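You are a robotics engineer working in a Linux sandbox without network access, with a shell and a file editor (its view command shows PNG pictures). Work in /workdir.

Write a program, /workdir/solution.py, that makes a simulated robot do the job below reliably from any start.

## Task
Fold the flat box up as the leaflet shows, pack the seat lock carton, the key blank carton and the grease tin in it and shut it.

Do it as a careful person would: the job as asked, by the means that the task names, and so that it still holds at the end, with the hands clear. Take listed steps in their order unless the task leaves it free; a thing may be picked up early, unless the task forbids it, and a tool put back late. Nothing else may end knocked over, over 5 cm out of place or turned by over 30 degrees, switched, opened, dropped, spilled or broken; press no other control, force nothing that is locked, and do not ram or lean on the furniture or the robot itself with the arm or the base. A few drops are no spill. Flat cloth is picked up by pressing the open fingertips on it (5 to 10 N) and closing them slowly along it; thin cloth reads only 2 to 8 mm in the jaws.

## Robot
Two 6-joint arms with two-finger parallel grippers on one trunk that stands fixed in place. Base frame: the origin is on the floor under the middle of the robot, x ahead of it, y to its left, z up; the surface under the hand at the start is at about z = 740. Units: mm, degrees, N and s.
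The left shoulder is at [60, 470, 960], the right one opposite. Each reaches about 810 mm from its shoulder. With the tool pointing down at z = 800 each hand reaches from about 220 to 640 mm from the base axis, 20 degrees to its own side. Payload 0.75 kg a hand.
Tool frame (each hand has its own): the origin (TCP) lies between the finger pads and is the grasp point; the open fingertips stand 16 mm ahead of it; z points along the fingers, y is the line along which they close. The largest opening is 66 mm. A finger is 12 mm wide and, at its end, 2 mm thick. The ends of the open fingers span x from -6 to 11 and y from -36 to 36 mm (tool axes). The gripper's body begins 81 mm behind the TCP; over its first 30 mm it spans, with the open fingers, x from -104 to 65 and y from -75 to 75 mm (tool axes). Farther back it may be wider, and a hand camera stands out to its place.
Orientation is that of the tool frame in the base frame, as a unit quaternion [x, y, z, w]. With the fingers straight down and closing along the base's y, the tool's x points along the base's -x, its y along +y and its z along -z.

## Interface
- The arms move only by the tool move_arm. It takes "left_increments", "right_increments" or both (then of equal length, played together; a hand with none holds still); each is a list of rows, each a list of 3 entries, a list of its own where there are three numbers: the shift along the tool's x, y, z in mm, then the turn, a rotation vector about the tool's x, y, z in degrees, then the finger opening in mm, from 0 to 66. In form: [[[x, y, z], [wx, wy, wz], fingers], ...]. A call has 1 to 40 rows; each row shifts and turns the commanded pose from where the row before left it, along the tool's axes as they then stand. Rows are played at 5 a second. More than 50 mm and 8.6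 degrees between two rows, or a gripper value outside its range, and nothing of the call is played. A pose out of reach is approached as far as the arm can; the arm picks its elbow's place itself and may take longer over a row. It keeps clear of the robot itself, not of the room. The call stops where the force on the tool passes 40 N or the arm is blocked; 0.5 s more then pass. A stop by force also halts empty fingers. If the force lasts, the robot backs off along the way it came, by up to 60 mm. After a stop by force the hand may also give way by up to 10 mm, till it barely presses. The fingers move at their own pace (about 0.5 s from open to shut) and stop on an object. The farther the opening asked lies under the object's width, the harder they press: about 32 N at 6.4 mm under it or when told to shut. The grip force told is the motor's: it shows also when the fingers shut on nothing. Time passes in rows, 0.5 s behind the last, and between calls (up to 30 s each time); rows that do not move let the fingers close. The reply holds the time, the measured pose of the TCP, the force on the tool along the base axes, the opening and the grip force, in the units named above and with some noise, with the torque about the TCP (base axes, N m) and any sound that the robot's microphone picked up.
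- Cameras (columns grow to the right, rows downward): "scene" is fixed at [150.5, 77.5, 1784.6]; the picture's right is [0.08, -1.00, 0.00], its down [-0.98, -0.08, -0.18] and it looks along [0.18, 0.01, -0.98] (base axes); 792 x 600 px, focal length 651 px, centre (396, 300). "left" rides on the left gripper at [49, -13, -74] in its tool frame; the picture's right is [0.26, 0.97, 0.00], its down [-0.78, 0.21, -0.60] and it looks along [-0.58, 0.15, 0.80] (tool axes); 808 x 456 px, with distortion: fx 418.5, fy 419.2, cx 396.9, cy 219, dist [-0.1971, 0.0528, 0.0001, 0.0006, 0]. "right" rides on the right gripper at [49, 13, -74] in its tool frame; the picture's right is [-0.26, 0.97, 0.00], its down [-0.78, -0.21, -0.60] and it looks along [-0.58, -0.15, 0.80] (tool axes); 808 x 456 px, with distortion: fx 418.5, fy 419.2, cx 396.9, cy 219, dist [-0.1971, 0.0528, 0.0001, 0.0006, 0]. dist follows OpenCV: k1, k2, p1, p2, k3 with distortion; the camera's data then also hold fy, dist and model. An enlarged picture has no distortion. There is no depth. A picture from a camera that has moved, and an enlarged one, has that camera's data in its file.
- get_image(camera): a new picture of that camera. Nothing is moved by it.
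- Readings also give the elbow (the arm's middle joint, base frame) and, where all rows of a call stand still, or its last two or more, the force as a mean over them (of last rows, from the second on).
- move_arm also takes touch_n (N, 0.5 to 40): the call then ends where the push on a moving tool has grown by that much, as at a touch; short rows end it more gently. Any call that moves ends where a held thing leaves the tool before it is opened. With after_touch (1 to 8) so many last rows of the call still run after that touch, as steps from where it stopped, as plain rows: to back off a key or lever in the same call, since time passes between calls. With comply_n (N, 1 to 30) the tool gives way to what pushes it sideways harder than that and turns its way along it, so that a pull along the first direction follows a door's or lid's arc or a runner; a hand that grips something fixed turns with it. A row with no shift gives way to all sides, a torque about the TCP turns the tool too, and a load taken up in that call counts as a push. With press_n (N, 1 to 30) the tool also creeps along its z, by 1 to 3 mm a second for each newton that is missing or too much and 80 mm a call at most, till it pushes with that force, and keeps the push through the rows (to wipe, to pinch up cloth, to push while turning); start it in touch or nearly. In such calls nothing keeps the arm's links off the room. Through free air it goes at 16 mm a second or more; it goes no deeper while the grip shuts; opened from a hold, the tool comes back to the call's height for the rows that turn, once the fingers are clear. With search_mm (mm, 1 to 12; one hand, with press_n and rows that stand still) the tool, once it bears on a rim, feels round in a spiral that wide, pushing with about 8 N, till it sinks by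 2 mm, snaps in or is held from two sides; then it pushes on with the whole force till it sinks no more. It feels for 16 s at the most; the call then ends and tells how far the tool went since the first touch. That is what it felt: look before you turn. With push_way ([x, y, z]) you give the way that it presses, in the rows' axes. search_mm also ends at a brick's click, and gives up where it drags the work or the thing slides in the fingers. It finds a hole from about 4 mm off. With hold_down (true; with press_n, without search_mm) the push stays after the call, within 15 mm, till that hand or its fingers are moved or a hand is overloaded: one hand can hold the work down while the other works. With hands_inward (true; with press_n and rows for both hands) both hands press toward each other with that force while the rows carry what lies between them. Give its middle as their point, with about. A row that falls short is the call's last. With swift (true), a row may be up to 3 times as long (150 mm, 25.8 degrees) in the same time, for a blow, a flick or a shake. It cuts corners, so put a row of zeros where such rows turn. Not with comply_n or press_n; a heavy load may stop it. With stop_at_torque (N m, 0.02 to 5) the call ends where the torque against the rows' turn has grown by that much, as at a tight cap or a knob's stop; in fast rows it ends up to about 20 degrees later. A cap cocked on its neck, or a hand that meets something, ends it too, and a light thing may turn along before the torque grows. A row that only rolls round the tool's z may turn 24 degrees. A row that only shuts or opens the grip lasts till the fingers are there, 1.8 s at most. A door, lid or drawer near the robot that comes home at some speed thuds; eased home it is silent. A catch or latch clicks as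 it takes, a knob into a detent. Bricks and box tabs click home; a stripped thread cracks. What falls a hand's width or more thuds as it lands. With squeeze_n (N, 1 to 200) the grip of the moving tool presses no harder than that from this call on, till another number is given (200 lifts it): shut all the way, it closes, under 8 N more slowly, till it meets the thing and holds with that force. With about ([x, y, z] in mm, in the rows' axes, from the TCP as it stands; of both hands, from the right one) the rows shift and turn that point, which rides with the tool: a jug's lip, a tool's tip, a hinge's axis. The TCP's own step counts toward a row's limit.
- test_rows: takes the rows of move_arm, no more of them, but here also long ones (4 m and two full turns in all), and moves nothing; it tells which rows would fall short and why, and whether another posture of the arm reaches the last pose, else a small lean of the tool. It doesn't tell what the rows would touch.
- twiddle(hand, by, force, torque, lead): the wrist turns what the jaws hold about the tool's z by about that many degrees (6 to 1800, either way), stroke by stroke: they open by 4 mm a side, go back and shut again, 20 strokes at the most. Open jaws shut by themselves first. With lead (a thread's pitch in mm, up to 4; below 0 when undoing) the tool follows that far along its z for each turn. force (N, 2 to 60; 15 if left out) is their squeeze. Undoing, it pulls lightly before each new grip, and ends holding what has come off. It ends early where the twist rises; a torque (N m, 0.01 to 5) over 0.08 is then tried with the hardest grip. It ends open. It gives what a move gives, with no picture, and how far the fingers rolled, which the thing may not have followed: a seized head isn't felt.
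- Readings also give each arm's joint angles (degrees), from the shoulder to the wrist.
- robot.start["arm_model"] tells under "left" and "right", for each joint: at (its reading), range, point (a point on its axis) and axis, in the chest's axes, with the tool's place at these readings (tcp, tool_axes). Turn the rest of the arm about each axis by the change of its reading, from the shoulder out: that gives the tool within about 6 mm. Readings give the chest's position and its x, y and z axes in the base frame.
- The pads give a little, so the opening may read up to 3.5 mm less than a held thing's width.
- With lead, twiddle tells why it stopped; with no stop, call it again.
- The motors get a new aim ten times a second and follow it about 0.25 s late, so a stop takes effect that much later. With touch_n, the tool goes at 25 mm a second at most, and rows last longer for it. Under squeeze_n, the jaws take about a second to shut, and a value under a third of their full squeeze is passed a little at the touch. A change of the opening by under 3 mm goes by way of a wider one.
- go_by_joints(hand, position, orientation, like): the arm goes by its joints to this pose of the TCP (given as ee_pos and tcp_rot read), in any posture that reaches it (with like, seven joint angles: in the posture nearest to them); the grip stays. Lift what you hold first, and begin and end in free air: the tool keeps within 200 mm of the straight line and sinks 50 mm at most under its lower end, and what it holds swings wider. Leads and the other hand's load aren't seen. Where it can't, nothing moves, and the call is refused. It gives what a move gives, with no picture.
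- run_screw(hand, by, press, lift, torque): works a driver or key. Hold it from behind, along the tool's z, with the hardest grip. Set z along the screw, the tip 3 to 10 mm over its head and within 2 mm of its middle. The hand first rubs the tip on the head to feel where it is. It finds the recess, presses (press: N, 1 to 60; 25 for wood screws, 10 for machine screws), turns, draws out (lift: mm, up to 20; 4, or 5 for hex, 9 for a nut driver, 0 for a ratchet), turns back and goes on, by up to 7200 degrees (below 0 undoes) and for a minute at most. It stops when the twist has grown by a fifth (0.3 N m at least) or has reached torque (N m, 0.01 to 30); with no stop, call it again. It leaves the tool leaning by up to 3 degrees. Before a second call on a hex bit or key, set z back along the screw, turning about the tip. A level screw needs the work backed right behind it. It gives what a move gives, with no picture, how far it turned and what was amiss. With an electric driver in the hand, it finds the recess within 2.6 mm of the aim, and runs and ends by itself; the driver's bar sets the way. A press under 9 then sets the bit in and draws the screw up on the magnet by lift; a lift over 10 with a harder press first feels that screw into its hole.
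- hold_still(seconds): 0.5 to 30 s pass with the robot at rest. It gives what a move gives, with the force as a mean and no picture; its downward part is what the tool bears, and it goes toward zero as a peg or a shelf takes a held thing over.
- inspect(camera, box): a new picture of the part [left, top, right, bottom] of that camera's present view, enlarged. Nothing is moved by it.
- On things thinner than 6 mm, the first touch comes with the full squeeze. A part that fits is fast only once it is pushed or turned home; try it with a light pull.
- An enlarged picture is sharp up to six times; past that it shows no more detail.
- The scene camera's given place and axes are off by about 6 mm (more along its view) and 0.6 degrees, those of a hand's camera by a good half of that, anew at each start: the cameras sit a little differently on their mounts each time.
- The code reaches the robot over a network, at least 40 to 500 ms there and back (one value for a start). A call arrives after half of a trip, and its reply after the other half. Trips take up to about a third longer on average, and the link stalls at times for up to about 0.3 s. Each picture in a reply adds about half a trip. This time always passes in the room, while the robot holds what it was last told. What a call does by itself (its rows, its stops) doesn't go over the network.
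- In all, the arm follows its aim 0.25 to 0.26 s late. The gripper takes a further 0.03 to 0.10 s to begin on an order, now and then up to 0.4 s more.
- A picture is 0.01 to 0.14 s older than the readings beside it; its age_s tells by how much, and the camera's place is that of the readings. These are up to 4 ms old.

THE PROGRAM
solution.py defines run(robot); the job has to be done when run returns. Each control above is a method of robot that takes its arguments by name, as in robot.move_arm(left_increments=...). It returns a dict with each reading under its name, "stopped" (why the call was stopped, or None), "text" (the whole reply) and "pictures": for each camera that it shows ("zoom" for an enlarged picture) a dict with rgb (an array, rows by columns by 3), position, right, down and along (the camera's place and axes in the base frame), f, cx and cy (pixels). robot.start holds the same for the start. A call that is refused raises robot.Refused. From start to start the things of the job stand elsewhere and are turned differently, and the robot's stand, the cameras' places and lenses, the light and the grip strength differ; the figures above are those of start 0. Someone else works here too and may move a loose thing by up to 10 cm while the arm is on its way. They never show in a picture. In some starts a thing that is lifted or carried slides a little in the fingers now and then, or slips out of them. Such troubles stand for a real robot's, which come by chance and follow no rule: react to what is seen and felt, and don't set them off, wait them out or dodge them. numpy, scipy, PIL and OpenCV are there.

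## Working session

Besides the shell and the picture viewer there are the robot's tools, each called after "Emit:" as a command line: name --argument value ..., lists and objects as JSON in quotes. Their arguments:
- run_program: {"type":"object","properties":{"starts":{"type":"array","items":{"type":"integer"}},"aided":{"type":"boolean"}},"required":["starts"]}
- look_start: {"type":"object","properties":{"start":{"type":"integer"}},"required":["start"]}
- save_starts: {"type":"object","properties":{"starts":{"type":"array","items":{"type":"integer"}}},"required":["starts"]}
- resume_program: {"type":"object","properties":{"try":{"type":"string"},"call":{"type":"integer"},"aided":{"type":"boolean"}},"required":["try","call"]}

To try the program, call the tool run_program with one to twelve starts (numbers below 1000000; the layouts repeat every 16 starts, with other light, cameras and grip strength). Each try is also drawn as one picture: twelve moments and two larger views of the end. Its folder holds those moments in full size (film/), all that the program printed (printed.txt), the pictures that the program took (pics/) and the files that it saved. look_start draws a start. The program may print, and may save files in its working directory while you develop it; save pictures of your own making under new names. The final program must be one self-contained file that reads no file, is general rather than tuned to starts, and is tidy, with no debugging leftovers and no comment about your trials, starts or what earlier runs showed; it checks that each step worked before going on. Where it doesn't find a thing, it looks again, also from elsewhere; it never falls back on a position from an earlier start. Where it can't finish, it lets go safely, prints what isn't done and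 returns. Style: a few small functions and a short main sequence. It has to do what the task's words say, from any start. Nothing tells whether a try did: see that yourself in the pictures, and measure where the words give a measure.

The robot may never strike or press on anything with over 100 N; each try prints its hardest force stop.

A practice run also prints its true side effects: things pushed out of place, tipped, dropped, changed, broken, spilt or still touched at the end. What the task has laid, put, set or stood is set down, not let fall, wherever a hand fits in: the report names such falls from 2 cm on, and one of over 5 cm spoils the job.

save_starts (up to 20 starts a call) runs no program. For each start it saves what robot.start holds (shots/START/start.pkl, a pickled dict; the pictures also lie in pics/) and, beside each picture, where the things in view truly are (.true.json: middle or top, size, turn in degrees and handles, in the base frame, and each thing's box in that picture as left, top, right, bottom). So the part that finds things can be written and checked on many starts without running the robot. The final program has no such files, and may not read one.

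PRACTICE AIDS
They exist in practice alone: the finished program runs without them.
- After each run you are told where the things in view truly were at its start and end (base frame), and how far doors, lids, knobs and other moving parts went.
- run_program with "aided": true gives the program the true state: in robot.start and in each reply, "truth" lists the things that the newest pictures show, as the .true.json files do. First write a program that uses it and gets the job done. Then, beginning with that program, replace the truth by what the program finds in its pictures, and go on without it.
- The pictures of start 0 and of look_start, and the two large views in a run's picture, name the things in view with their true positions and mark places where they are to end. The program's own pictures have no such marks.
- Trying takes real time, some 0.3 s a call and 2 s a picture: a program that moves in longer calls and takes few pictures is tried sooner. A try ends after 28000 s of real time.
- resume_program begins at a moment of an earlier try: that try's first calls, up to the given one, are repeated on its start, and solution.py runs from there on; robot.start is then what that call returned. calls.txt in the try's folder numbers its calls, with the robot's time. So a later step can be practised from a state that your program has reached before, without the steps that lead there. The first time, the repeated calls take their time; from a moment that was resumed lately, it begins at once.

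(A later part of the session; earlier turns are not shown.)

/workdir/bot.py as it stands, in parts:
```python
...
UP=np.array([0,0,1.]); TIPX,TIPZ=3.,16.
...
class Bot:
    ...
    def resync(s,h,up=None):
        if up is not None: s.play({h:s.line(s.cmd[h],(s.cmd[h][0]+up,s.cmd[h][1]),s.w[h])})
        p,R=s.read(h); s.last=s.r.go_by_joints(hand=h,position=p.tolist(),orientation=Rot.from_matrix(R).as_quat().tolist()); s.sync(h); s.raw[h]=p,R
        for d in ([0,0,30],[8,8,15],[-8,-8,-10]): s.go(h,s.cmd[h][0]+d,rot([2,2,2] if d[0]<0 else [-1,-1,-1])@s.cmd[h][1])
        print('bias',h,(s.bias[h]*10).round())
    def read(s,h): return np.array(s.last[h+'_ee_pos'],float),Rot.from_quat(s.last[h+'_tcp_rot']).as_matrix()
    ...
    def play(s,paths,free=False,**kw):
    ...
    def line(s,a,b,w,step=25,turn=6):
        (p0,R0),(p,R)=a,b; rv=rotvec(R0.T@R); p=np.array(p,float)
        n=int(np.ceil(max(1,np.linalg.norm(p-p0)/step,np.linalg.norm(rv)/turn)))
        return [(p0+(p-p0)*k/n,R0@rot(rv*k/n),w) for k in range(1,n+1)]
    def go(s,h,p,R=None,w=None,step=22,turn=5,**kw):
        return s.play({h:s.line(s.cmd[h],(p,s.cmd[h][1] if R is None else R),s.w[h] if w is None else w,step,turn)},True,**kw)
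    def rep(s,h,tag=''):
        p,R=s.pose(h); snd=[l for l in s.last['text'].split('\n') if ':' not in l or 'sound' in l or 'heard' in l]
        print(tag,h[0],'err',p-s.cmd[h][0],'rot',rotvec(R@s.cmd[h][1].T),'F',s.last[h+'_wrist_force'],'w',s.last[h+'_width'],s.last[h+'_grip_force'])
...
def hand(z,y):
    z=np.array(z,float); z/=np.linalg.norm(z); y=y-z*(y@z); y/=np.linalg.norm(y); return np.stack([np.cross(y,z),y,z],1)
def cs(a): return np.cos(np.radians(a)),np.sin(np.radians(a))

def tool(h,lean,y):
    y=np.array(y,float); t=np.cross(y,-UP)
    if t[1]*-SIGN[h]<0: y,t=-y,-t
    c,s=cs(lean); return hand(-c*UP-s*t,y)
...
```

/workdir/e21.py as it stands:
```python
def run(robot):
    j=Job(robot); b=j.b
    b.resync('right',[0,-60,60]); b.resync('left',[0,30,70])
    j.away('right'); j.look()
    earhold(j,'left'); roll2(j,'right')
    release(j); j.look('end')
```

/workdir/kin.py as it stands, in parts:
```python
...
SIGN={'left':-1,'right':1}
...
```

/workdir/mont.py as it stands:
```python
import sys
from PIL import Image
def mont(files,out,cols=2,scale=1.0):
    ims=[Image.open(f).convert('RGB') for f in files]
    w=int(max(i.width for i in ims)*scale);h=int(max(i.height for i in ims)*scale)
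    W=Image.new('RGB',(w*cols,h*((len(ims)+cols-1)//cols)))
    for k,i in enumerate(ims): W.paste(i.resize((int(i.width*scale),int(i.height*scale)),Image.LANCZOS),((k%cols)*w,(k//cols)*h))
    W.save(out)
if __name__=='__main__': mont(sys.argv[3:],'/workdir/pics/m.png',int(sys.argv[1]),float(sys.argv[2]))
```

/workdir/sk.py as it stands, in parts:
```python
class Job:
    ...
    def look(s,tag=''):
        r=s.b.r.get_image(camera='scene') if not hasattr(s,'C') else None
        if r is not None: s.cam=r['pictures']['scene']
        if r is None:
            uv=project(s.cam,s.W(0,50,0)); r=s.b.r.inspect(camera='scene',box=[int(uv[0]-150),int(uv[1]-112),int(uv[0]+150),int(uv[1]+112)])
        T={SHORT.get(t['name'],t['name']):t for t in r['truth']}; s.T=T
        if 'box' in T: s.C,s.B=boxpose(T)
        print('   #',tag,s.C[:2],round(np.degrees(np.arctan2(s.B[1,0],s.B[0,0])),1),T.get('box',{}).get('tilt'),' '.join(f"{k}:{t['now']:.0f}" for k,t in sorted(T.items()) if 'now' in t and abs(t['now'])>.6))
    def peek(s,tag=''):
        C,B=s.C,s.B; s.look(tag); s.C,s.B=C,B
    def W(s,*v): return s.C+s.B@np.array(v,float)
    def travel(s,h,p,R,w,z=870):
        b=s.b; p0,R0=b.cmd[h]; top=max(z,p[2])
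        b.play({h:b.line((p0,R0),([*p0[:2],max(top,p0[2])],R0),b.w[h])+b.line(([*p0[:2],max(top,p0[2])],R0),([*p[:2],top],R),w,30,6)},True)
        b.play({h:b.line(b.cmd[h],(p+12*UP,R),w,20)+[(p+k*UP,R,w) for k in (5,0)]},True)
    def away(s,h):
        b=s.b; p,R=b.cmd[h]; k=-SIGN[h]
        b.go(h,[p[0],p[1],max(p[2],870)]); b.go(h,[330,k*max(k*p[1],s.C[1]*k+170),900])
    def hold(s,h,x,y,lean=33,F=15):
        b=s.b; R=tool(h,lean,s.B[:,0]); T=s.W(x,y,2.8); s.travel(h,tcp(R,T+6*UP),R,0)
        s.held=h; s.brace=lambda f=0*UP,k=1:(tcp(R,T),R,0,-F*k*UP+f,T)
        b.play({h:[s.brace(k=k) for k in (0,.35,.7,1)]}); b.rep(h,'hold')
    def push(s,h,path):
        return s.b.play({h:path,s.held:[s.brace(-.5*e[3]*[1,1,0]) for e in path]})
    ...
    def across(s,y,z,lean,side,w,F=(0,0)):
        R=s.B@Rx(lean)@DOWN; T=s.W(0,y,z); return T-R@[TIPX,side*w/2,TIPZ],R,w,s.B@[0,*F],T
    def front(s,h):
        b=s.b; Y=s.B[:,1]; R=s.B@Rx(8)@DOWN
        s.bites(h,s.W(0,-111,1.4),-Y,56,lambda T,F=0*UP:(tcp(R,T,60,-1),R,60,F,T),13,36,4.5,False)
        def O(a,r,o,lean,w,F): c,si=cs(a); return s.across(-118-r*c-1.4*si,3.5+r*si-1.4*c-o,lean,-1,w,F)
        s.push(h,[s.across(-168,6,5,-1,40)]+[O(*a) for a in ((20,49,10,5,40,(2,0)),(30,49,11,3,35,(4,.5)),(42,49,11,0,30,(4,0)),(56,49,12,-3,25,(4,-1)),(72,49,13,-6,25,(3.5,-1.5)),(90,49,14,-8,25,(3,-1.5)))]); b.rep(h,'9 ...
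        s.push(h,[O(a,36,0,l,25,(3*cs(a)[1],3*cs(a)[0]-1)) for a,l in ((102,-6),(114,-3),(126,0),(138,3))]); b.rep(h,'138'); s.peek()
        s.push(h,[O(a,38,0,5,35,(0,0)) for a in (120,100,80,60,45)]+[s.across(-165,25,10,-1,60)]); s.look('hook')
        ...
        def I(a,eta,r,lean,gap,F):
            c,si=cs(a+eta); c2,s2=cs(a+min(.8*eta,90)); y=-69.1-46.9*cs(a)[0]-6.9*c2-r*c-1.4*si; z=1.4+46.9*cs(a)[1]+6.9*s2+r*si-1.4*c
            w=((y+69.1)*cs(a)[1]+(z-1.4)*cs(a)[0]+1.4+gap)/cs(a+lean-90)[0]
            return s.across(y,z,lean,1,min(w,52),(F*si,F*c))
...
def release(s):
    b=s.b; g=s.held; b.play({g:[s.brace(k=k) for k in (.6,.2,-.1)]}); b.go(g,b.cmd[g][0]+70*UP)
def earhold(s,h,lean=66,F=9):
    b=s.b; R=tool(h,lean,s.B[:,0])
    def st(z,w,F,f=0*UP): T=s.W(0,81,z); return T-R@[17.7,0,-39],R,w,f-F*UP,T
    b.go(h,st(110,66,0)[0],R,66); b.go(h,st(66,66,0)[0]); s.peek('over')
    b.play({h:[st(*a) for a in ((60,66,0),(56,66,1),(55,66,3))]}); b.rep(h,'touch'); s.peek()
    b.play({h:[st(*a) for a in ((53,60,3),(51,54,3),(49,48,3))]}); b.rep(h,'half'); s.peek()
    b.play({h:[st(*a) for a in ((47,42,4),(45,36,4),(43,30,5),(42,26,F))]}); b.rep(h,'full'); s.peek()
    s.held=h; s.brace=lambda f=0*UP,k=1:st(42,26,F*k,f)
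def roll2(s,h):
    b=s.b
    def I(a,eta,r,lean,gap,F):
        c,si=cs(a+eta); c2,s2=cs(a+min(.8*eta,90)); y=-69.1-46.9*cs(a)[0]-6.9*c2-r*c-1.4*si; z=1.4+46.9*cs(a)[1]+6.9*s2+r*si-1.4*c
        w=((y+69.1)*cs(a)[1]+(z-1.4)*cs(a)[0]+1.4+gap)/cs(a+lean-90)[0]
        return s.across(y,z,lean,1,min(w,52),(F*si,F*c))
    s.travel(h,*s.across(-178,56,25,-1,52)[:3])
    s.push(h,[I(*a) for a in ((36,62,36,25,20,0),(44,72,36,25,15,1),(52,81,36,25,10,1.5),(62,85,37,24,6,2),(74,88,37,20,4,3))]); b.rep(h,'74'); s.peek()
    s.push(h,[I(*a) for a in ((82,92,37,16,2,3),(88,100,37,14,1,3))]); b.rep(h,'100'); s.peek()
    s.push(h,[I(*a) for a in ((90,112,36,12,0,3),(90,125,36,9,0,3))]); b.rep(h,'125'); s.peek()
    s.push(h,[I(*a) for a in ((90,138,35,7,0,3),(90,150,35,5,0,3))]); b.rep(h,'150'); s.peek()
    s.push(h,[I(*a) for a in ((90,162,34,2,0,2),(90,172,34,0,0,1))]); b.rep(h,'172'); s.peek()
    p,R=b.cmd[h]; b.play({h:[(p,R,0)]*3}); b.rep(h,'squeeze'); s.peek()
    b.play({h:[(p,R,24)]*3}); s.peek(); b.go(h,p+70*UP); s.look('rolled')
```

Emit:
resume_program --try "034_start0" --call 120 --aided true

```text
start 0: the program ran to its end; ended at 216 s after 44 calls; force stops 0; side effects: none; picture: runs/036_start0/film.png
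truly, at the start (base frame, mm): flat box middle [374.0, 86.0, 741.0], turned 9.0 degrees; seat lock carton middle [328.0, -274.0, 751.0], turned -96.0 degrees; flat box inside top [374.0, 88.0, 743.0], turned 9.0 degrees; key blank carton middle [487.0, -122.0, 749.0], turned 166.0 degrees; grease tin middle [358.0, 450.0, 750.0], turned -23.0 degrees; flat box inner wall middle [397.0, -58.0, 741.0], turned to 0.0 degrees (shut 90.0, open 0.0); flat box wall top middle [393.0, -32.0, 741.0], turned to -0.0 degrees (shut 90.0, open 0.0); flat box left front ear middle [285.0, -24.0, 741.0], turned to -0.0 degrees (shut 90.0, open 0.0); flat box front wall middle [389.0, -5.0, 741.0], turned to -0.0 degrees (shut 90.0, open 0.0); flat box lid middle [345.0, 264.0, 741.0], turned to 0.0 degrees (shut 90.0, open 0.0); flat box back wall middle [359.0, 178.0, 741.0], turned to -0.0 degrees (shut 90.0, open 0.0); flat box left side middle [270.0, 70.0, 741.0], turned to -0.0 degrees (shut 90.0, open 0.0); flat box right front ear middle [493.0, 9.0, 741.0], turned to -0.0 degrees (shut 90.0, open 0.0); flat box right lid wing middle [438.0, 282.0, 741.0], turned to 0.0 degrees (shut 90.0, open 0.0); flat box left lid wing middle [251.0, 252.0, 741.0], turned to 0.0 degrees (shut 90.0, open 0.0); flat box right back ear middle [463.0, 194.0, 741.0], turned to 0.0 degrees (shut 90.0, open 0.0)
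truly, at the end (base frame, mm): flat box middle [409.0, 32.0, 741.0], turned 5.0 degrees; seat lock carton middle [328.0, -274.0, 751.0], turned -96.0 degrees; flat box inside top [409.0, 34.0, 743.0], turned 5.0 degrees; key blank carton middle [498.0, -154.0, 749.0], turned -154.0 degrees; flat box inner wall middle [416.0, -54.0, 805.0], turned to 16.0 degrees (shut 90.0, open 0.0); flat box wall top middle [417.0, -65.0, 782.0], turned to 50.4 degrees (shut 90.0, open 0.0); flat box left front ear middle [352.0, -44.0, 774.0], turned to 78.5 degrees (shut 90.0, open 0.0); flat box front wall middle [415.0, -51.0, 760.0], turned to 51.4 degrees (shut 90.0, open 0.0); flat box right front ear middle [478.0, -37.0, 773.0], turned to 72.4 degrees (shut 90.0, open 0.0); flat box left back ear middle [333.0, 107.0, 771.0], turned to 55.0 degrees (shut 90.0, open 0.0); flat box right back ear middle [469.0, 112.0, 772.0], turned to 69.4 degrees (shut 90.0, open 0.0); flat box back wall middle [401.0, 125.0, 742.0], turned to 0.0 degrees (shut 90.0, open 0.0); flat box left side middle [319.0, 25.0, 764.0], turned to 69.6 degrees (shut 90.0, open 0.0); flat box right side middle [498.0, 39.0, 764.0], turned to 70.1 degrees (shut 90.0, open 0.0); flat box lid middle [394.0, 212.0, 742.0], turned to -0.0 degrees (shut 90.0, open 0.0); flat box left lid wing middle [299.0, 207.0, 742.0], turned to 0.4 degrees (shut 90.0, open 0.0)
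truly, parts that move: flat box inner wall turns from 90 (shut) to 0 (open) degrees: 0 at the start, 0 to 29.8 on the way, 16 at the end; flat box wall top turns from 90 (shut) to 0 (open) degrees: -0 at the start, -0 to 68.8 on the way, 50.4 at the end; flat box left front ear turns from 90 (shut) to 0 (open) degrees: -0 at the start, -0 to 136.4 on the way, 78.5 at the end; flat box front wall turns from 90 (shut) to 0 (open) degrees: -0 at the start, -0 to 90.8 on the way, 51.4 at the end; flat box lid turns from 90 (shut) to 0 (open) degrees: 0 at the start, -0.2 to 0.1 on the way, -0 at the end; flat box back wall turns from 90 (shut) to 0 (open) degrees: -0 at the start, -0 to 1.8 on the way, 0 at the end; flat box left side turns from 90 (shut) to 0 (open) degrees: -0 at the start, -0 to 91.7 on the way, 69.6 at the end; flat box right front ear turns from 90 (shut) to 0 (open) degrees: -0 at the start, -0 to 93.6 on the way, 72.4 at the end
   # start [396.8  21.8] 3.9 0 bear+:69 bear-:71 fear+:69 fear-:71 front:38 inner:15 side+:65 side-:65 top:43
bias right [ 1.  6.  6. -2.  1.  3.]
bias left [-0.  7.  9.  1.  0. -1.]
   #  [389.  32.] 3.5 0 bear+:69 bear-:71 fear+:69 fear-:71 front:36 inner:15 side+:65 side-:65
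   # over [389.  32.] 3.5 0 bear+:69 bear-:71 fear+:69 fear-:71 front:36 inner:15 side+:65 side-:65 top:43
touch l err [ 3.4 -0.6  4. ] rot [-0.5 -0.8  0.2] F [-6.7, 5.7, 12.3] w 65.1 0.1
   #  [388.7  31. ] 3.4 0 bear+:69 bear-:71 fear+:69 fear-:71 front:36 inner:15 side+:64 side-:68 top:43
half l err [ 4.5 -0.9  5.7] rot [-0.5 -1.4  0.2] F [-6.8, 6.8, 15.2] w 46.6 0.0
   #  [388.9  30.1] 3.3 0 bear+:68 bear-:71 fear+:69 fear-:71 front:36 inner:15 side+:73 side-:75 top:43
full l err [-0.6  1.1 -3.1] rot [ 0.4 -1.4 -0.6] F [-7.1, 4.9, 14.6] w 25.5 0.0
   #  [395.  26.] 4.9 2 back:2 bear+:65 bear-:64 fear+:88 fear-:71 front:31 inner:15 side+:92 side-:72 top:43
74 r err [ 2.5 -2.7 -1.2] rot [-0.1 -0.  -0.6] F [-8.3, -9.8, 6.0] w 48.5 0.1
   #  [395.2  26. ] 5.0 0 bear+:65 bear-:62 fear+:89 fear-:113 front:83 inner:19 side+:92 side-:73 top:63
100 r err [ 8.9 -4.5  9.7] rot [ 0.3 -0.8  0.4] F [-11.3, -16.8, 18.7] w 46.6 0.0
   #  [400.4  29.9] 5.6 0 bear+:64 bear-:58 fear+:90 fear-:127 front:91 inner:21 side+:92 side-:79 top:63
125 r err [ 9.  -0.3 22.7] rot [ 1.2 -0.9  0.4] F [-15.9, -20.6, 26.5] w 40.7 5.3
   #  [401.  30.] 5.8 0 bear+:63 bear-:54 fear+:90 fear-:131 front:91 inner:24 side+:92 side-:84 top:66
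150 r err [12.2  3.8 29.7] rot [ 2.1 -1.8 -0.6] F [-13.9, -16.5, 27.3] w 32.6 19.3
   #  [403.2  32.6] 6.1 0 bear+:66 bear-:43 fear+:90 fear-:136 front:91 inner:28 side+:92 side-:90 top:69
172 r err [11.7  9.5 32.9] rot [ 3.2 -2.  -0.3] F [-10.9, -12.6, 25.9] w 31.4 28.4
   #  [403.2  32.6] 6.1 0 bear+:69 bear-:41 fear+:90 fear-:136 front:90 inner:29 side+:92 side-:92 top:68
squeeze r err [11.6  9.6 33. ] rot [ 2.9 -2.2 -0.2] F [-8.6, -11.0, 27.4] w 31.4 28.4
   #  [403.2  32.7] 6.1 0 bear+:69 bear-:41 fear+:90 fear-:136 front:90 inner:30 side+:92 side-:92 top:68
   #  [403.6  32.7] 6.1 0 bear+:70 bear-:41 fear+:90 fear-:135 front:90 inner:30 side+:92 side-:92 top:68
   # rolled [403.1  33.5] 5.8 1 back:1 bear+:72 bear-:52 fear+:90 fear-:78 front:52 inner:16 side+:92 side-:71 top:50
   # end [408.6  32.2] 4.6 0 bear+:69 bear-:55 fear+:72 fear-:78 front:51 inner:16 side+:70 side-:70 top:50
```

```bash
cd /workdir && ls runs/036_start0/pics/*.png | tr '\n' ' '; python mont.py 3 0.66 $(ls runs/036_start0/pics/*zoom.png | sed -n 2,7p)
```

```text
runs/036_start0/pics/151_zoom.png runs/036_start0/pics/152_scene.png runs/036_start0/pics/166_zoom.png runs/036_start0/pics/169_zoom.png runs/036_start0/pics/171_zoom.png runs/036_start0/pics/173_zoom.png runs/036_start0/pics/176_zoom.png runs/036_start0/pics/180_zoom.png runs/036_start0/pics/182_zoom.png runs/036_start0/pics/184_zoom.png runs/036_start0/pics/186_zoom.png runs/036_start0/pics/189_zoom.png runs/036_start0/pics/191_zoom.png runs/036_start0/pics/193_zoom.png runs/036_start0/pics/195_zoom.png runs/036_start0/pics/199_zoom.png 
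```

View /workdir/pics/m.png

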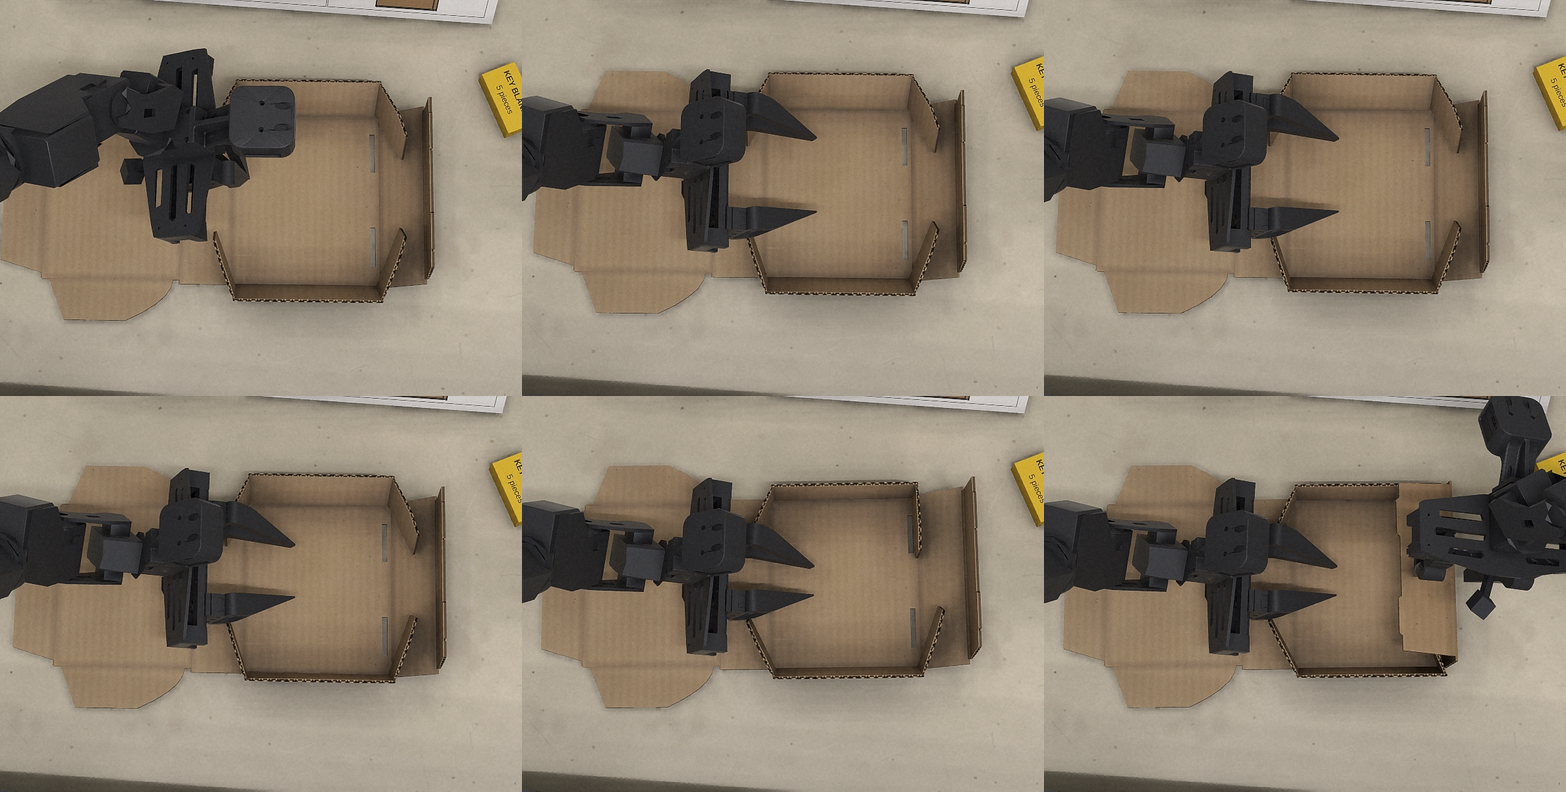

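```bash
cd /workdir && python - <<'E'
s=open('sk.py').read()
a=s.index("def earhold"); b=s.index("def roll2")
s=s[:a]+'''def earhold(s,h,lean=68,F=9):
    b=s.b; R=tool(h,lean,s.B[:,0])
    def st(z,w,F,f=0*UP): T=s.W(0,79,z); return T-R@[20,0,-52],R,w,f-F*UP,T
    b.go(h,st(110,66,0)[0],R,66); b.go(h,st(68,66,0)[0]); b.rep(h,'over'); s.peek('over')
    b.play({h:[st(*a) for a in ((62,66,0),(58,66,1),(57,66,3))]}); b.rep(h,'touch'); s.peek()
    b.play({h:[st(*a) for a in ((55,60,4),(53,54,5))]}); b.rep(h,'half'); s.peek()
    b.play({h:[st(*a) for a in ((50,48,6),(48,42,7))]}); b.rep(h,'more'); s.peek()
    b.play({h:[st(*a) for a in ((46,38,8),(45,38,F))]}); b.rep(h,'full'); s.peek()
    s.held=h; s.brace=lambda f=0*UP,k=1:st(45,38,F*k,f)
'''+s[b:]
open('sk.py','w').write(s)
E
./mk sk.py e21.py; grep -n inspect runs/036_start0/calls.txt | head -80 | tail -16
```

```text
118:118 169.4 s inspect
120:120 172.4 s inspect
134:134 185.1 s inspect
137:137 188.5 s inspect
139:139 189.8 s inspect
141:141 191.2 s inspect
143:143 192.8 s inspect
147:147 197.6 s inspect
149:149 199.3 s inspect
151:151 200.5 s inspect
153:153 201.9 s inspect
155:155 203.1 s inspect
157:157 204.4 s inspect
159:159 210.6 s inspect
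161:161 212.8 s inspect
164:164 215.6 s inspect
```

Emit:
resume_program --try "034_start0" --call 120 --aided true

```text
start 0: the program ran to its end; ended at 212 s after 46 calls; force stops 0; side effects: none; picture: runs/037_start0/film.png
truly, at the start (base frame, mm): flat box middle [374.0, 86.0, 741.0], turned 9.0 degrees; seat lock carton middle [328.0, -274.0, 751.0], turned -96.0 degrees; flat box inside top [374.0, 88.0, 743.0], turned 9.0 degrees; key blank carton middle [487.0, -122.0, 749.0], turned 166.0 degrees; grease tin middle [358.0, 450.0, 750.0], turned -23.0 degrees; flat box inner wall middle [397.0, -58.0, 741.0], turned to 0.0 degrees (shut 90.0, open 0.0); flat box wall top middle [393.0, -32.0, 741.0], turned to -0.0 degrees (shut 90.0, open 0.0); flat box left front ear middle [285.0, -24.0, 741.0], turned to -0.0 degrees (shut 90.0, open 0.0); flat box front wall middle [389.0, -5.0, 741.0], turned to -0.0 degrees (shut 90.0, open 0.0); flat box lid middle [345.0, 264.0, 741.0], turned to 0.0 degrees (shut 90.0, open 0.0); flat box back wall middle [359.0, 178.0, 741.0], turned to -0.0 degrees (shut 90.0, open 0.0); flat box left side middle [270.0, 70.0, 741.0], turned to -0.0 degrees (shut 90.0, open 0.0); flat box right front ear middle [493.0, 9.0, 741.0], turned to -0.0 degrees (shut 90.0, open 0.0); flat box right lid wing middle [438.0, 282.0, 741.0], turned to 0.0 degrees (shut 90.0, open 0.0); flat box left lid wing middle [251.0, 252.0, 741.0], turned to 0.0 degrees (shut 90.0, open 0.0); flat box right back ear middle [463.0, 194.0, 741.0], turned to 0.0 degrees (shut 90.0, open 0.0)
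truly, at the end (base frame, mm): flat box middle [392.0, 38.0, 742.0], turned 4.0 degrees; seat lock carton middle [328.0, -274.0, 751.0], turned -96.0 degrees; flat box inside top [392.0, 39.0, 743.0], turned 4.0 degrees; key blank carton middle [498.0, -154.0, 749.0], turned -154.0 degrees; flat box inner wall middle [397.0, -47.0, 806.0], turned to 15.8 degrees (shut 90.0, open 0.0); flat box wall top middle [398.0, -59.0, 783.0], turned to 50.4 degrees (shut 90.0, open 0.0); flat box front wall middle [397.0, -46.0, 760.0], turned to 53.2 degrees (shut 90.0, open 0.0); flat box right front ear middle [458.0, -28.0, 773.0], turned to 82.8 degrees (shut 90.0, open 0.0); flat box left front ear middle [335.0, -36.0, 773.0], turned to 82.9 degrees (shut 90.0, open 0.0); flat box right back ear middle [455.0, 122.0, 771.0], turned to 55.7 degrees (shut 90.0, open 0.0); flat box left back ear middle [318.0, 114.0, 771.0], turned to 54.9 degrees (shut 90.0, open 0.0); flat box right side middle [481.0, 43.0, 764.0], turned to 70.2 degrees (shut 90.0, open 0.0); flat box left side middle [303.0, 32.0, 764.0], turned to 70.8 degrees (shut 90.0, open 0.0); flat box back wall middle [386.0, 130.0, 742.0], turned to -0.0 degrees (shut 90.0, open 0.0); flat box lid middle [380.0, 217.0, 741.0], turned to 0.0 degrees (shut 90.0, open 0.0); flat box right lid wing middle [474.0, 227.0, 742.0], turned to 0.3 degrees (shut 90.0, open 0.0)
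truly, parts that move: flat box inner wall turns from 90 (shut) to 0 (open) degrees: 0 at the start, 0 to 25.2 on the way, 15.8 at the end; flat box wall top turns from 90 (shut) to 0 (open) degrees: -0 at the start, -0 to 84.7 on the way, 50.4 at the end; flat box left front ear turns from 90 (shut) to 0 (open) degrees: -0 at the start, -0 to 142.1 on the way, 82.9 at the end; flat box front wall turns from 90 (shut) to 0 (open) degrees: -0 at the start, -0 to 96.4 on the way, 53.2 at the end; flat box lid turns from 90 (shut) to 0 (open) degrees: 0 at the start, -0.2 to 0.1 on the way, 0 at the end; flat box back wall turns from 90 (shut) to 0 (open) degrees: -0 at the start, -0 to 0.3 on the way, -0 at the end; flat box left side turns from 90 (shut) to 0 (open) degrees: -0 at the start, -0 to 83.2 on the way, 70.8 at the end; flat box right front ear turns from 90 (shut) to 0 (open) degrees: -0 at the start, -0 to 142.3 on the way, 82.8 at the end
.  3.]
bias left [-0.  7.  9.  1.  0. -1.]
   #  [389.  32.] 3.5 0 bear+:69 bear-:71 fear+:69 fear-:71 front:36 inner:15 side+:65 side-:65
over l err [ 1.8 -0.7 -0.3] rot [ 0.3  0.1 -0.1] F [-5.7, 4.3, 5.8] w 65.9 0.0
   # over [389.  32.] 3.5 0 bear+:69 bear-:71 fear+:69 fear-:71 front:36 inner:15 side+:65 side-:65 top:43
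touch l err [ 1.5  0.3 -1.4] rot [ 0.  -0.4  0.2] F [-2.2, 2.3, 4.0] w 65.9 0.1
   #  [389.  32.] 3.5 0 bear+:62 bear-:64 fear+:69 fear-:71 front:36 inner:15 side+:65 side-:65 top:43
half l err [ 0.1  1.6 -4.6] rot [ 0.4 -0.3  0.1] F [-5.2, 5.3, 8.0] w 53.6 0.0
   #  [389.  32.] 3.5 0 bear+:61 bear-:62 fear+:69 fear-:71 front:36 inner:15 side+:65 side-:66 top:43
more l err [-2.   3.2 -9.5] rot [0.9 0.5 0.1] F [-5.5, 4.2, 6.5] w 42.2 0.0
   #  [388.6  31.7] 3.8 0 bear+:61 bear-:59 fear+:69 fear-:71 front:36 inner:15 side+:66 side-:66 top:43
full l err [ -3.    4.2 -11.9] rot [1.2 0.8 0.2] F [-4.9, 4.2, 5.4] w 38.1 0.0
   #  [388.6  31.7] 3.8 0 bear+:61 bear-:58 fear+:69 fear-:71 front:36 inner:15 side+:66 side-:66 top:43
74 r err [1.3 1.7 1.2] rot [0.3 0.1 0. ] F [-7.7, -8.5, 7.1] w 48.8 0.5
   #  [387.6  36.8] 3.8 0 bear+:61 bear-:60 fear+:109 fear-:109 front:77 inner:19 side+:67 side-:67 top:63
100 r err [2.2 5.4 7.2] rot [ 1.1 -0.5  0. ] F [-6.7, -6.1, 10.6] w 47.4 1.6
   #  [389.6  35.8] 3.1 0 bear+:51 bear-:49 fear+:141 fear-:141 front:96 inner:20 side+:80 side-:80 top:61
125 r err [ 3.   9.  23.2] rot [ 2.2 -1.2  0.5] F [-10.6, -11.0, 24.9] w 40.3 4.1
   #  [390.  36.] 3.4 0 bear+:52 bear-:48 fear+:142 fear-:141 front:96 inner:21 side+:81 side-:81 top:61
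150 r err [ 6.5 12.9 33.1] rot [ 3.4 -1.9  0.1] F [-14.1, -11.9, 26.2] w 31.8 13.9
   #  [392.4  37. ] 4.3 0 bear+:54 bear-:48 fear+:142 fear-:141 front:96 inner:25 side+:81 side-:81 top:59
172 r err [ 7.7 16.8 37.2] rot [ 4.2 -2.5  0.1] F [-10.9, -10.4, 25.7] w 16.3 4.3
   #  [392.9  38. ] 4.3 0 bear+:54 bear-:48 fear+:142 fear-:142 front:96 inner:12 side+:81 side-:81 top:69
squeeze r err [ 8.1 16.5 36.8] rot [ 3.6 -2.6  0.3] F [-9.1, -10.7, 26.6] w 0.0 25.2
   #  [393.   38.3] 4.4 0 bear+:54 bear-:47 fear+:142 fear-:142 front:94 inner:4 side+:83 side-:83 top:77
   #  [393.   38.3] 4.4 0 bear+:54 bear-:47 fear+:137 fear-:136 front:88 inner:4 side+:83 side-:83 top:85
   # rolled [391.6  37.5] 3.8 0 bear+:53 bear-:48 fear+:83 fear-:83 front:53 inner:16 side+:82 side-:82 top:50
   # end [391.6  37.5] 3.8 0 bear+:56 bear-:55 fear+:83 fear-:83 front:53 inner:16 side+:70 side-:71 top:50
```

```bash
cd /workdir && python - <<'E'
from PIL import Image
import glob
f=sorted(glob.glob('runs/037_start0/pics/*zoom.png')); print(f, Image.open(f[2]).size)
ims=[Image.open(x).crop((180,70,520,430)).resize((680,720),Image.LANCZOS) for x in (f[2],f[3],f[6])]
m=Image.new('RGB',(2040,720))
for i,x in enumerate(ims): m.paste(x.point(lambda v:int(255*(v/255)**.6)),(680*i,0))
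m.save('pics/m.png')
E
```

```text
['runs/037_start0/pics/151_zoom.png', 'runs/037_start0/pics/166_zoom.png', 'runs/037_start0/pics/169_zoom.png', 'runs/037_start0/pics/171_zoom.png', 'runs/037_start0/pics/173_zoom.png', 'runs/037_start0/pics/176_zoom.png', 'runs/037_start0/pics/178_zoom.png', 'runs/037_start0/pics/182_zoom.png', 'runs/037_start0/pics/184_zoom.png', 'runs/037_start0/pics/186_zoom.png', 'runs/037_start0/pics/189_zoom.png', 'runs/037_start0/pics/191_zoom.png', 'runs/037_start0/pics/193_zoom.png', 'runs/037_start0/pics/195_zoom.png', 'runs/037_start0/pics/197_zoom.png', 'runs/037_start0/pics/200_zoom.png'] (792, 600)
```

View /workdir/pics/m.png

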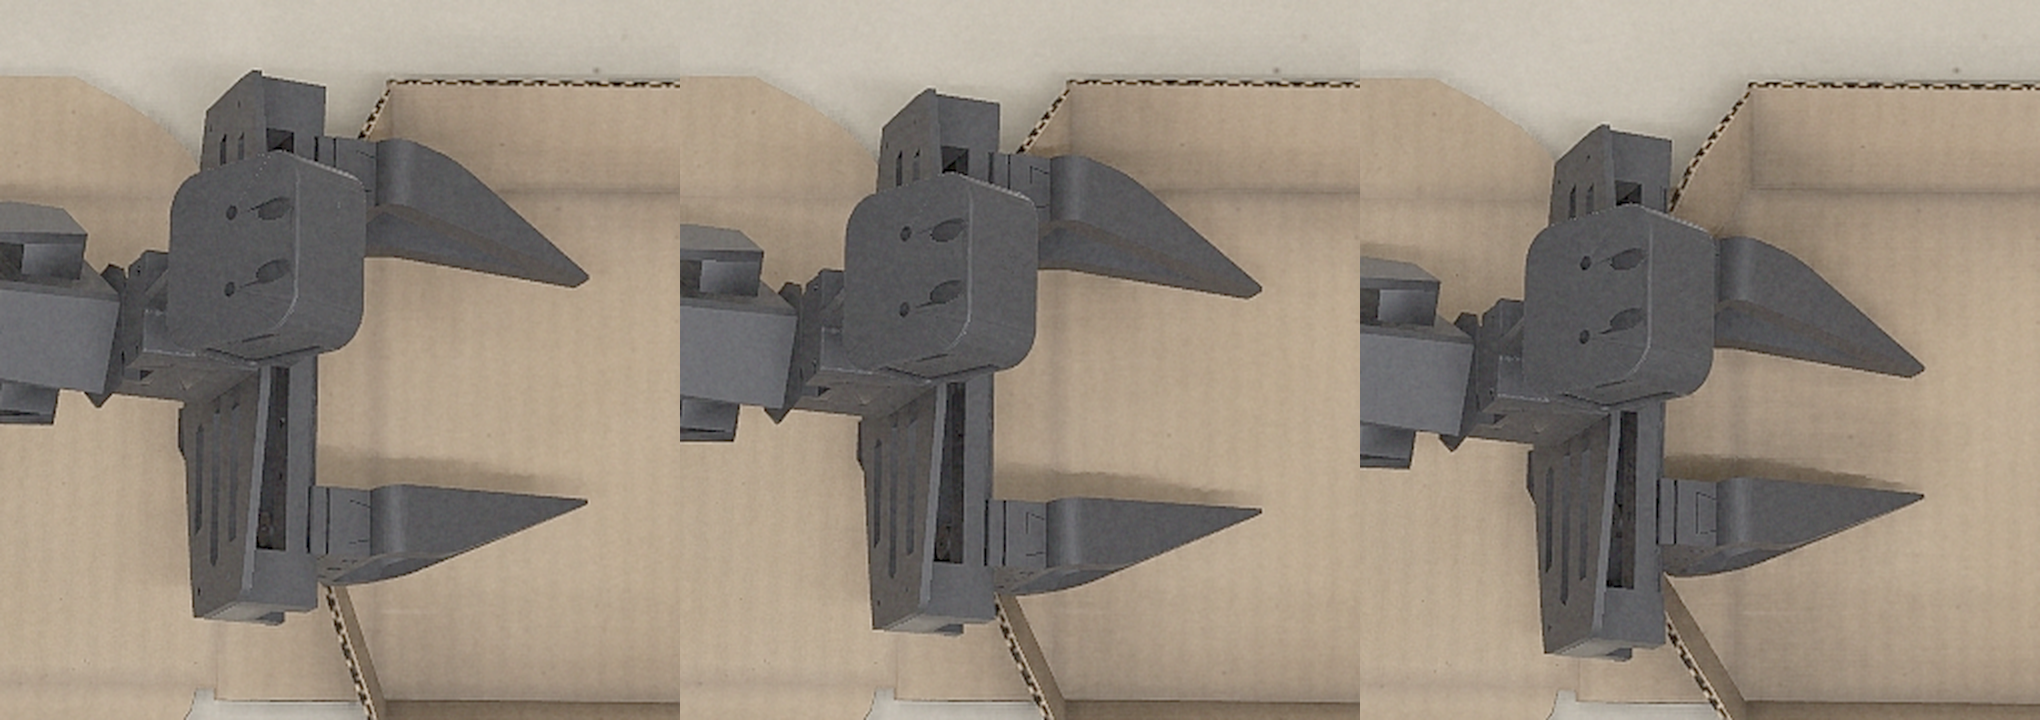

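```bash
cd /workdir && python - <<'E'
s=open('sk.py').read()
a=s.index("def earhold"); b=s.index("def roll2")
s=s[:a]+'''def earhold(s,h,lean=68,F=9):
    b=s.b; R0=tool(h,lean,s.B[:,0])
    def st(a,c,za,zc,Fa,Fc,f=0*UP):
        P,Q=[s.W(k*(81.5-57*cs(e-50.3)[1]),81,1.4+57*cs(e-50.3)[0]+z) for k,e,z in ((-1,a,za),(1,c,zc))]
        y=Q-P; w=np.linalg.norm(y)-50; R=hand(R0[:,2],y*np.sign(y@R0[:,1])); T=(P+Q)/2
        return T-R@[17.3,0,-37],R,min(w,66),f-(Fa+Fc)*UP,(P*(Fa+1e-3)+Q*(Fc+1e-3))/(Fa+Fc+2e-3)
    b.go(h,st(66,86,50,63,0,0)[0],st(66,86,0,14,0,0)[1],66); b.go(h,st(66,86,10,24,0,0)[0]); b.rep(h,'over'); s.peek('over')
    b.play({h:[st(66,86,z,z+14,f,0) for z,f in ((5,0),(1,1),(0,4))]}); b.rep(h,'touch'); s.peek()
    b.play({h:[st(66+k*20,86-k*20,0,14-k*9,4,0) for k in (.25,.5,.75,1)]}); b.rep(h,'one'); s.peek()
    b.play({h:[st(86,66,0,z,4,f) for z,f in ((2,0),(0,1),(0,4))]}); b.rep(h,'touch'); s.peek()
    b.play({h:[st(86,e,0,0,4,4) for e in (71,76,81,86)]}); b.rep(h,'two'); s.peek()
    b.play({h:[st(e,e,0,0,F/2,F/2) for e in (89,92)]}); b.rep(h,'full'); s.peek()
    s.held=h; s.brace=lambda f=0*UP,k=1:st(92,92,0,0,F*k/2,F*k/2,f)
'''+s[b:]
open('sk.py','w').write(s)
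E
./mk sk.py e21.py
```

```text
(no output)
```

Emit:
resume_program --try "034_start0" --call 120 --aided true

```text
start 0: the program ran to its end; ended at 214 s after 48 calls; force stops 1, the hardest at 40 N; side effects: none; picture: runs/038_start0/film.png
truly, at the start (base frame, mm): flat box middle [374.0, 86.0, 741.0], turned 9.0 degrees; seat lock carton middle [328.0, -274.0, 751.0], turned -96.0 degrees; flat box inside top [374.0, 88.0, 743.0], turned 9.0 degrees; key blank carton middle [487.0, -122.0, 749.0], turned 166.0 degrees; grease tin middle [358.0, 450.0, 750.0], turned -23.0 degrees; flat box inner wall middle [397.0, -58.0, 741.0], turned to 0.0 degrees (shut 90.0, open 0.0); flat box wall top middle [393.0, -32.0, 741.0], turned to -0.0 degrees (shut 90.0, open 0.0); flat box left front ear middle [285.0, -24.0, 741.0], turned to -0.0 degrees (shut 90.0, open 0.0); flat box front wall middle [389.0, -5.0, 741.0], turned to -0.0 degrees (shut 90.0, open 0.0); flat box lid middle [345.0, 264.0, 741.0], turned to 0.0 degrees (shut 90.0, open 0.0); flat box back wall middle [359.0, 178.0, 741.0], turned to -0.0 degrees (shut 90.0, open 0.0); flat box left side middle [270.0, 70.0, 741.0], turned to -0.0 degrees (shut 90.0, open 0.0); flat box right front ear middle [493.0, 9.0, 741.0], turned to -0.0 degrees (shut 90.0, open 0.0); flat box right lid wing middle [438.0, 282.0, 741.0], turned to 0.0 degrees (shut 90.0, open 0.0); flat box left lid wing middle [251.0, 252.0, 741.0], turned to 0.0 degrees (shut 90.0, open 0.0); flat box right back ear middle [463.0, 194.0, 741.0], turned to 0.0 degrees (shut 90.0, open 0.0)
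truly, at the end (base frame, mm): flat box middle [396.0, 44.0, 741.0], turned 4.0 degrees; seat lock carton middle [328.0, -274.0, 751.0], turned -96.0 degrees; flat box inside top [396.0, 46.0, 743.0], turned 4.0 degrees; key blank carton middle [498.0, -154.0, 749.0], turned -154.0 degrees; flat box inner wall middle [404.0, -63.0, 788.0], turned to 15.8 degrees (shut 90.0, open 0.0); flat box wall top middle [404.0, -68.0, 762.0], turned to 66.8 degrees (shut 90.0, open 0.0); flat box left front ear middle [339.0, -35.0, 773.0], turned to 71.4 degrees (shut 90.0, open 0.0); flat box right front ear middle [465.0, -27.0, 773.0], turned to 69.2 degrees (shut 90.0, open 0.0); flat box front wall middle [403.0, -47.0, 750.0], turned to 21.6 degrees (shut 90.0, open 0.0); flat box right back ear middle [457.0, 124.0, 772.0], turned to 69.4 degrees (shut 90.0, open 0.0); flat box left back ear middle [325.0, 114.0, 772.0], turned to 71.1 degrees (shut 90.0, open 0.0); flat box back wall middle [389.0, 137.0, 742.0], turned to 0.0 degrees (shut 90.0, open 0.0); flat box right side middle [485.0, 51.0, 764.0], turned to 70.3 degrees (shut 90.0, open 0.0); flat box left side middle [307.0, 38.0, 764.0], turned to 70.9 degrees (shut 90.0, open 0.0); flat box lid middle [383.0, 224.0, 742.0], turned to -0.1 degrees (shut 90.0, open 0.0); flat box right lid wing middle [477.0, 234.0, 742.0], turned to 0.3 degrees (shut 90.0, open 0.0)
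truly, parts that move: flat box inner wall turns from 90 (shut) to 0 (open) degrees: 0 at the start, 0 to 24.8 on the way, 15.8 at the end; flat box wall top turns from 90 (shut) to 0 (open) degrees: -0 at the start, -0 to 116.6 on the way, 66.8 at the end; flat box left front ear turns from 90 (shut) to 0 (open) degrees: -0 at the start, -0 to 94.4 on the way, 71.4 at the end; flat box front wall turns from 90 (shut) to 0 (open) degrees: -0 at the start, -0.1 to 80.5 on the way, 21.6 at the end; flat box lid turns from 90 (shut) to 0 (open) degrees: 0 at the start, -0.3 to 0 on the way, -0.1 at the end; flat box back wall turns from 90 (shut) to 0 (open) degrees: -0 at the start, -0 to 8 on the way, 0 at the end; flat box left side turns from 90 (shut) to 0 (open) degrees: -0 at the start, -0 to 90.6 on the way, 70.9 at the end; flat box right front ear turns from 90 (shut) to 0 (open) degrees: -0 at the start, -0 to 93.6 on the way, 69.2 at the end
0.6] F [-4.1, 4.2, 9.0] w 65.9 0.1
   #  [388.8  32. ] 3.5 0 bear+:69 bear-:68 fear+:69 fear-:71 front:36 inner:15 side+:65 side-:71 top:43
one l err [-0.1 -0.9  0.1] rot [ 0.1 -0.8 -0.4] F [-6.8, 5.0, 10.4] w 65.5 0.0
   #  [388.7  32. ] 3.5 0 bear+:72 bear-:68 fear+:69 fear-:80 front:34 inner:15 side+:63 side-:86 top:43
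touch l err [ 0.3 -1.2  1.2] rot [-0.1 -1.3 -1. ] F [-3.7, 3.6, 15.4] w 65.1 0.0
   #  [389.2  29. ] 2.7 0 bear+:67 bear-:67 fear+:69 fear-:79 front:34 inner:15 side+:67 side-:86 top:43
two l err [ 5.2  3.7 -0.7] rot [ 0.1 -1.6 -0.2] F [0.1, 2.9, 13.3] w 45.5 0.0
   #  [390.2  28. ] 3.4 4 back:4 bear+:60 bear-:65 fear+:72 fear-:72 front:21 inner:15 side+:86 side-:83 top:43
full l err [ 4.7  3.7 -1.7] rot [ 0.3 -1.2  0. ] F [-6.3, 8.5, 17.9] w 36.3 0.2
   #  [391.6  25.4] 3.8 8 back:8 bear+:60 bear-:64 fear+:71 fear-:72 front:13 inner:15 side+:88 side-:85 top:43
74 r err [ 11.3 -15.6  -7. ] rot [-1.4  0.4 -1.5] F [-9.6, -16.7, 4.5] w 49.6 3.5
   #  [393.2  25. ] 4.4 2 back:2 bear+:60 bear-:63 fear+:72 fear-:73 front:15 inner:23 side+:88 side-:87 top:100
100 r err [ 16.3 -17.1   4.8] rot [-1.1 -0.1 -2. ] F [-12.2, -20.8, 17.7] w 47.7 4.6
   #  [396.1  27.5] 5.1 0 bear+:59 bear-:61 fear+:90 fear-:94 front:31 inner:18 side+:91 side-:89 top:106
125 r err [ 20.5 -15.6  17. ] rot [-0.3 -0.6 -2.1] F [-16.3, -23.6, 27.3] w 41.1 5.7
   #  [399.1  30.5] 5.8 0 bear+:61 bear-:62 fear+:90 fear-:94 front:31 inner:12 side+:92 side-:89 top:111
  NOTE stopped in row 2 (right hand): the force on the tool passed its limit at 40 N (the readings are from after the stop); the commanded pose is now the measured one
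150 r err [0. 0. 0.] rot [0. 0. 0.] F [8.4, 8.2, 1.6] w 41.1 1.0
   #  [401.4  32.1] 6.2 0 bear+:62 bear-:62 fear+:85 fear-:86 front:24 inner:19 side+:90 side-:89 top:105
172 r err [25.3 -8.4 22.7] rot [ 1.6 -2.3 -1.4] F [-6.6, -15.6, 11.2] w 17.8 9.2
   #  [403.   37.9] 6.9 0 bear+:67 bear-:65 fear+:88 fear-:90 front:19 inner:19 side+:92 side-:91 top:110
squeeze r err [21.6 -8.7 15.9] rot [ 0.8 -1.7 -0.5] F [3.1, -4.0, 7.8] w 10.7 29.0
   #  [399.9  45.8] 5.5 0 bear+:76 bear-:78 fear+:79 fear-:79 inner:20 side+:89 side-:88 top:116
   #  [396.2  44. ] 4.1 0 bear+:77 bear-:81 fear+:90 fear-:90 front:12 inner:25 side+:89 side-:88 top:117
   # rolled [396.1  44. ] 4.1 0 bear+:78 bear-:82 fear+:81 fear-:78 front:23 inner:16 side+:89 side-:88 top:67
   # end [396.1  44. ] 4.1 0 bear+:69 bear-:71 fear+:69 fear-:71 front:22 inner:16 side+:70 side-:71 top:67
```

```bash
cd /workdir && python - <<'E'
s=open('sk.py').read()
a=s.index("def earhold"); b=s.index("def roll2")
s=s[:a]+'''def lift(s,h):
    b=s.b; O=lambda y,z,F=(0,0),lean=35,w=66:s.across(y,z,lean,-1,w,F)
    b.play({h:b.line(b.cmd[h],O(-150,9)[:2],66)+[O(-140,5),O(-130,3),O(-122,2.5,(1,0))]}); b.rep(h,'under')
    def pt(a,r): c,si=cs(a); return -69.1-r*c-1.4*si,1.4+r*si-1.4*c
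    s.push(h,[O(*pt(a,r),f) for a,r,f in ((3,49,(4,1)),(6,47,(4,2.5)),(12,45,(3.5,3)),(20,42,(3,3)),(30,39,(2.5,3)))]); b.rep(h,'30'); s.peek()
    s.push(h,[O(*pt(a,37),(3*cs(a)[1]+1,3*cs(a)[0]-1),l) for a,l in ((42,32),(54,29),(66,26),(78,24),(90,24),(102,24))]); b.rep(h,'100'); s.peek()
    s.push(h,[O(*pt(a,37),lean=22) for a in (85,70,55,40)]+[O(-116,26,lean=22),O(-122,45,lean=22),O(-128,66,lean=22),O(-136,88,lean=25),O(-175,94,lean=25,w=52)]); s.look('raised')
def earhold(s,h,lean=68,F=9):
    b=s.b; R0=tool(h,lean,s.B[:,0])
    def st(a,c,za,zc,Fa,Fc,y=81,f=0*UP):
        P,Q=[s.W(k*(81.5-57*cs(e-50.3)[1]),y,1.4+57*cs(e-50.3)[0]+z) for k,e,z in ((-1,a,za),(1,c,zc))]
        y=Q-P; w=np.linalg.norm(y)-50; R=hand(R0[:,2],y*np.sign(y@R0[:,1])); T=(P+Q)/2
        return T-R@[17.3,0,-37],R,min(w,66),f-(Fa+Fc)*UP,(P*(Fa+1e-3)+Q*(Fc+1e-3))/(Fa+Fc+2e-3)
    b.go(h,st(66,86,50,63,0,0)[0],st(66,86,0,14,0,0)[1],66); b.go(h,st(66,86,10,24,0,0)[0]); b.rep(h,'over'); s.peek('over')
    b.play({h:[st(66,86,z,z+14,f,0) for z,f in ((5,0),(1,1),(0,3))]}); b.rep(h,'touch'); s.peek()
    b.play({h:[st(66+k*20,86-k*20,0,14-k*9,3,0) for k in (.25,.5,.75,1)]}); b.rep(h,'one'); s.peek()
    b.play({h:[st(86,66,0,z,3,f) for z,f in ((2,0),(0,1),(0,3))]}); b.rep(h,'touch'); s.peek()
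    b.play({h:[st(86,e,0,0,3,3,y) for e,y in ((71,78),(76,74),(81,70),(86,66))]}); b.rep(h,'two'); s.peek()
    b.play({h:[st(e,e,0,0,f/2,f/2,y) for e,y,f in ((89,62,6),(92,58,F))]}); b.rep(h,'full'); s.peek()
    s.held=h; s.brace=lambda f=0*UP,k=1:st(92,92,0,0,F*k/2,F*k/2,58,f)
'''+s[b:]
s=s.replace("""    s.travel(h,*s.across(-178,56,25,-1,52)[:3])
    s.push(h,[I(*a) for a in ((36,62,36,25,20,0),(44,72,36,25,15,1),(52,81,36,25,10,1.5),(62,85,37,24,6,2),(74,88,37,20,4,3))])""","""    s.travel(h,*I(42,55,36,25,30,0)[:3])
    s.push(h,[I(*a) for a in ((48,62,36,25,20,0),(54,72,36,25,15,1),(60,81,36,25,10,1.5),(67,85,37,24,6,2),(74,88,37,20,4,3))])""")
open('sk.py','w').write(s)
E
cat > e21.py <<'E'
def run(robot):
    j=Job(robot); b=j.b
    for h in SIGN: b.resync(h)
    j.away('right'); j.hold('left',0,35); j.look()
    j.front('right'); lift(j,'right'); release(j); j.look()
    earhold(j,'left'); j.look(); roll2(j,'right')
    release(j); j.look('end')
E
./mk sk.py e21.py
```

```text
(no output)
```

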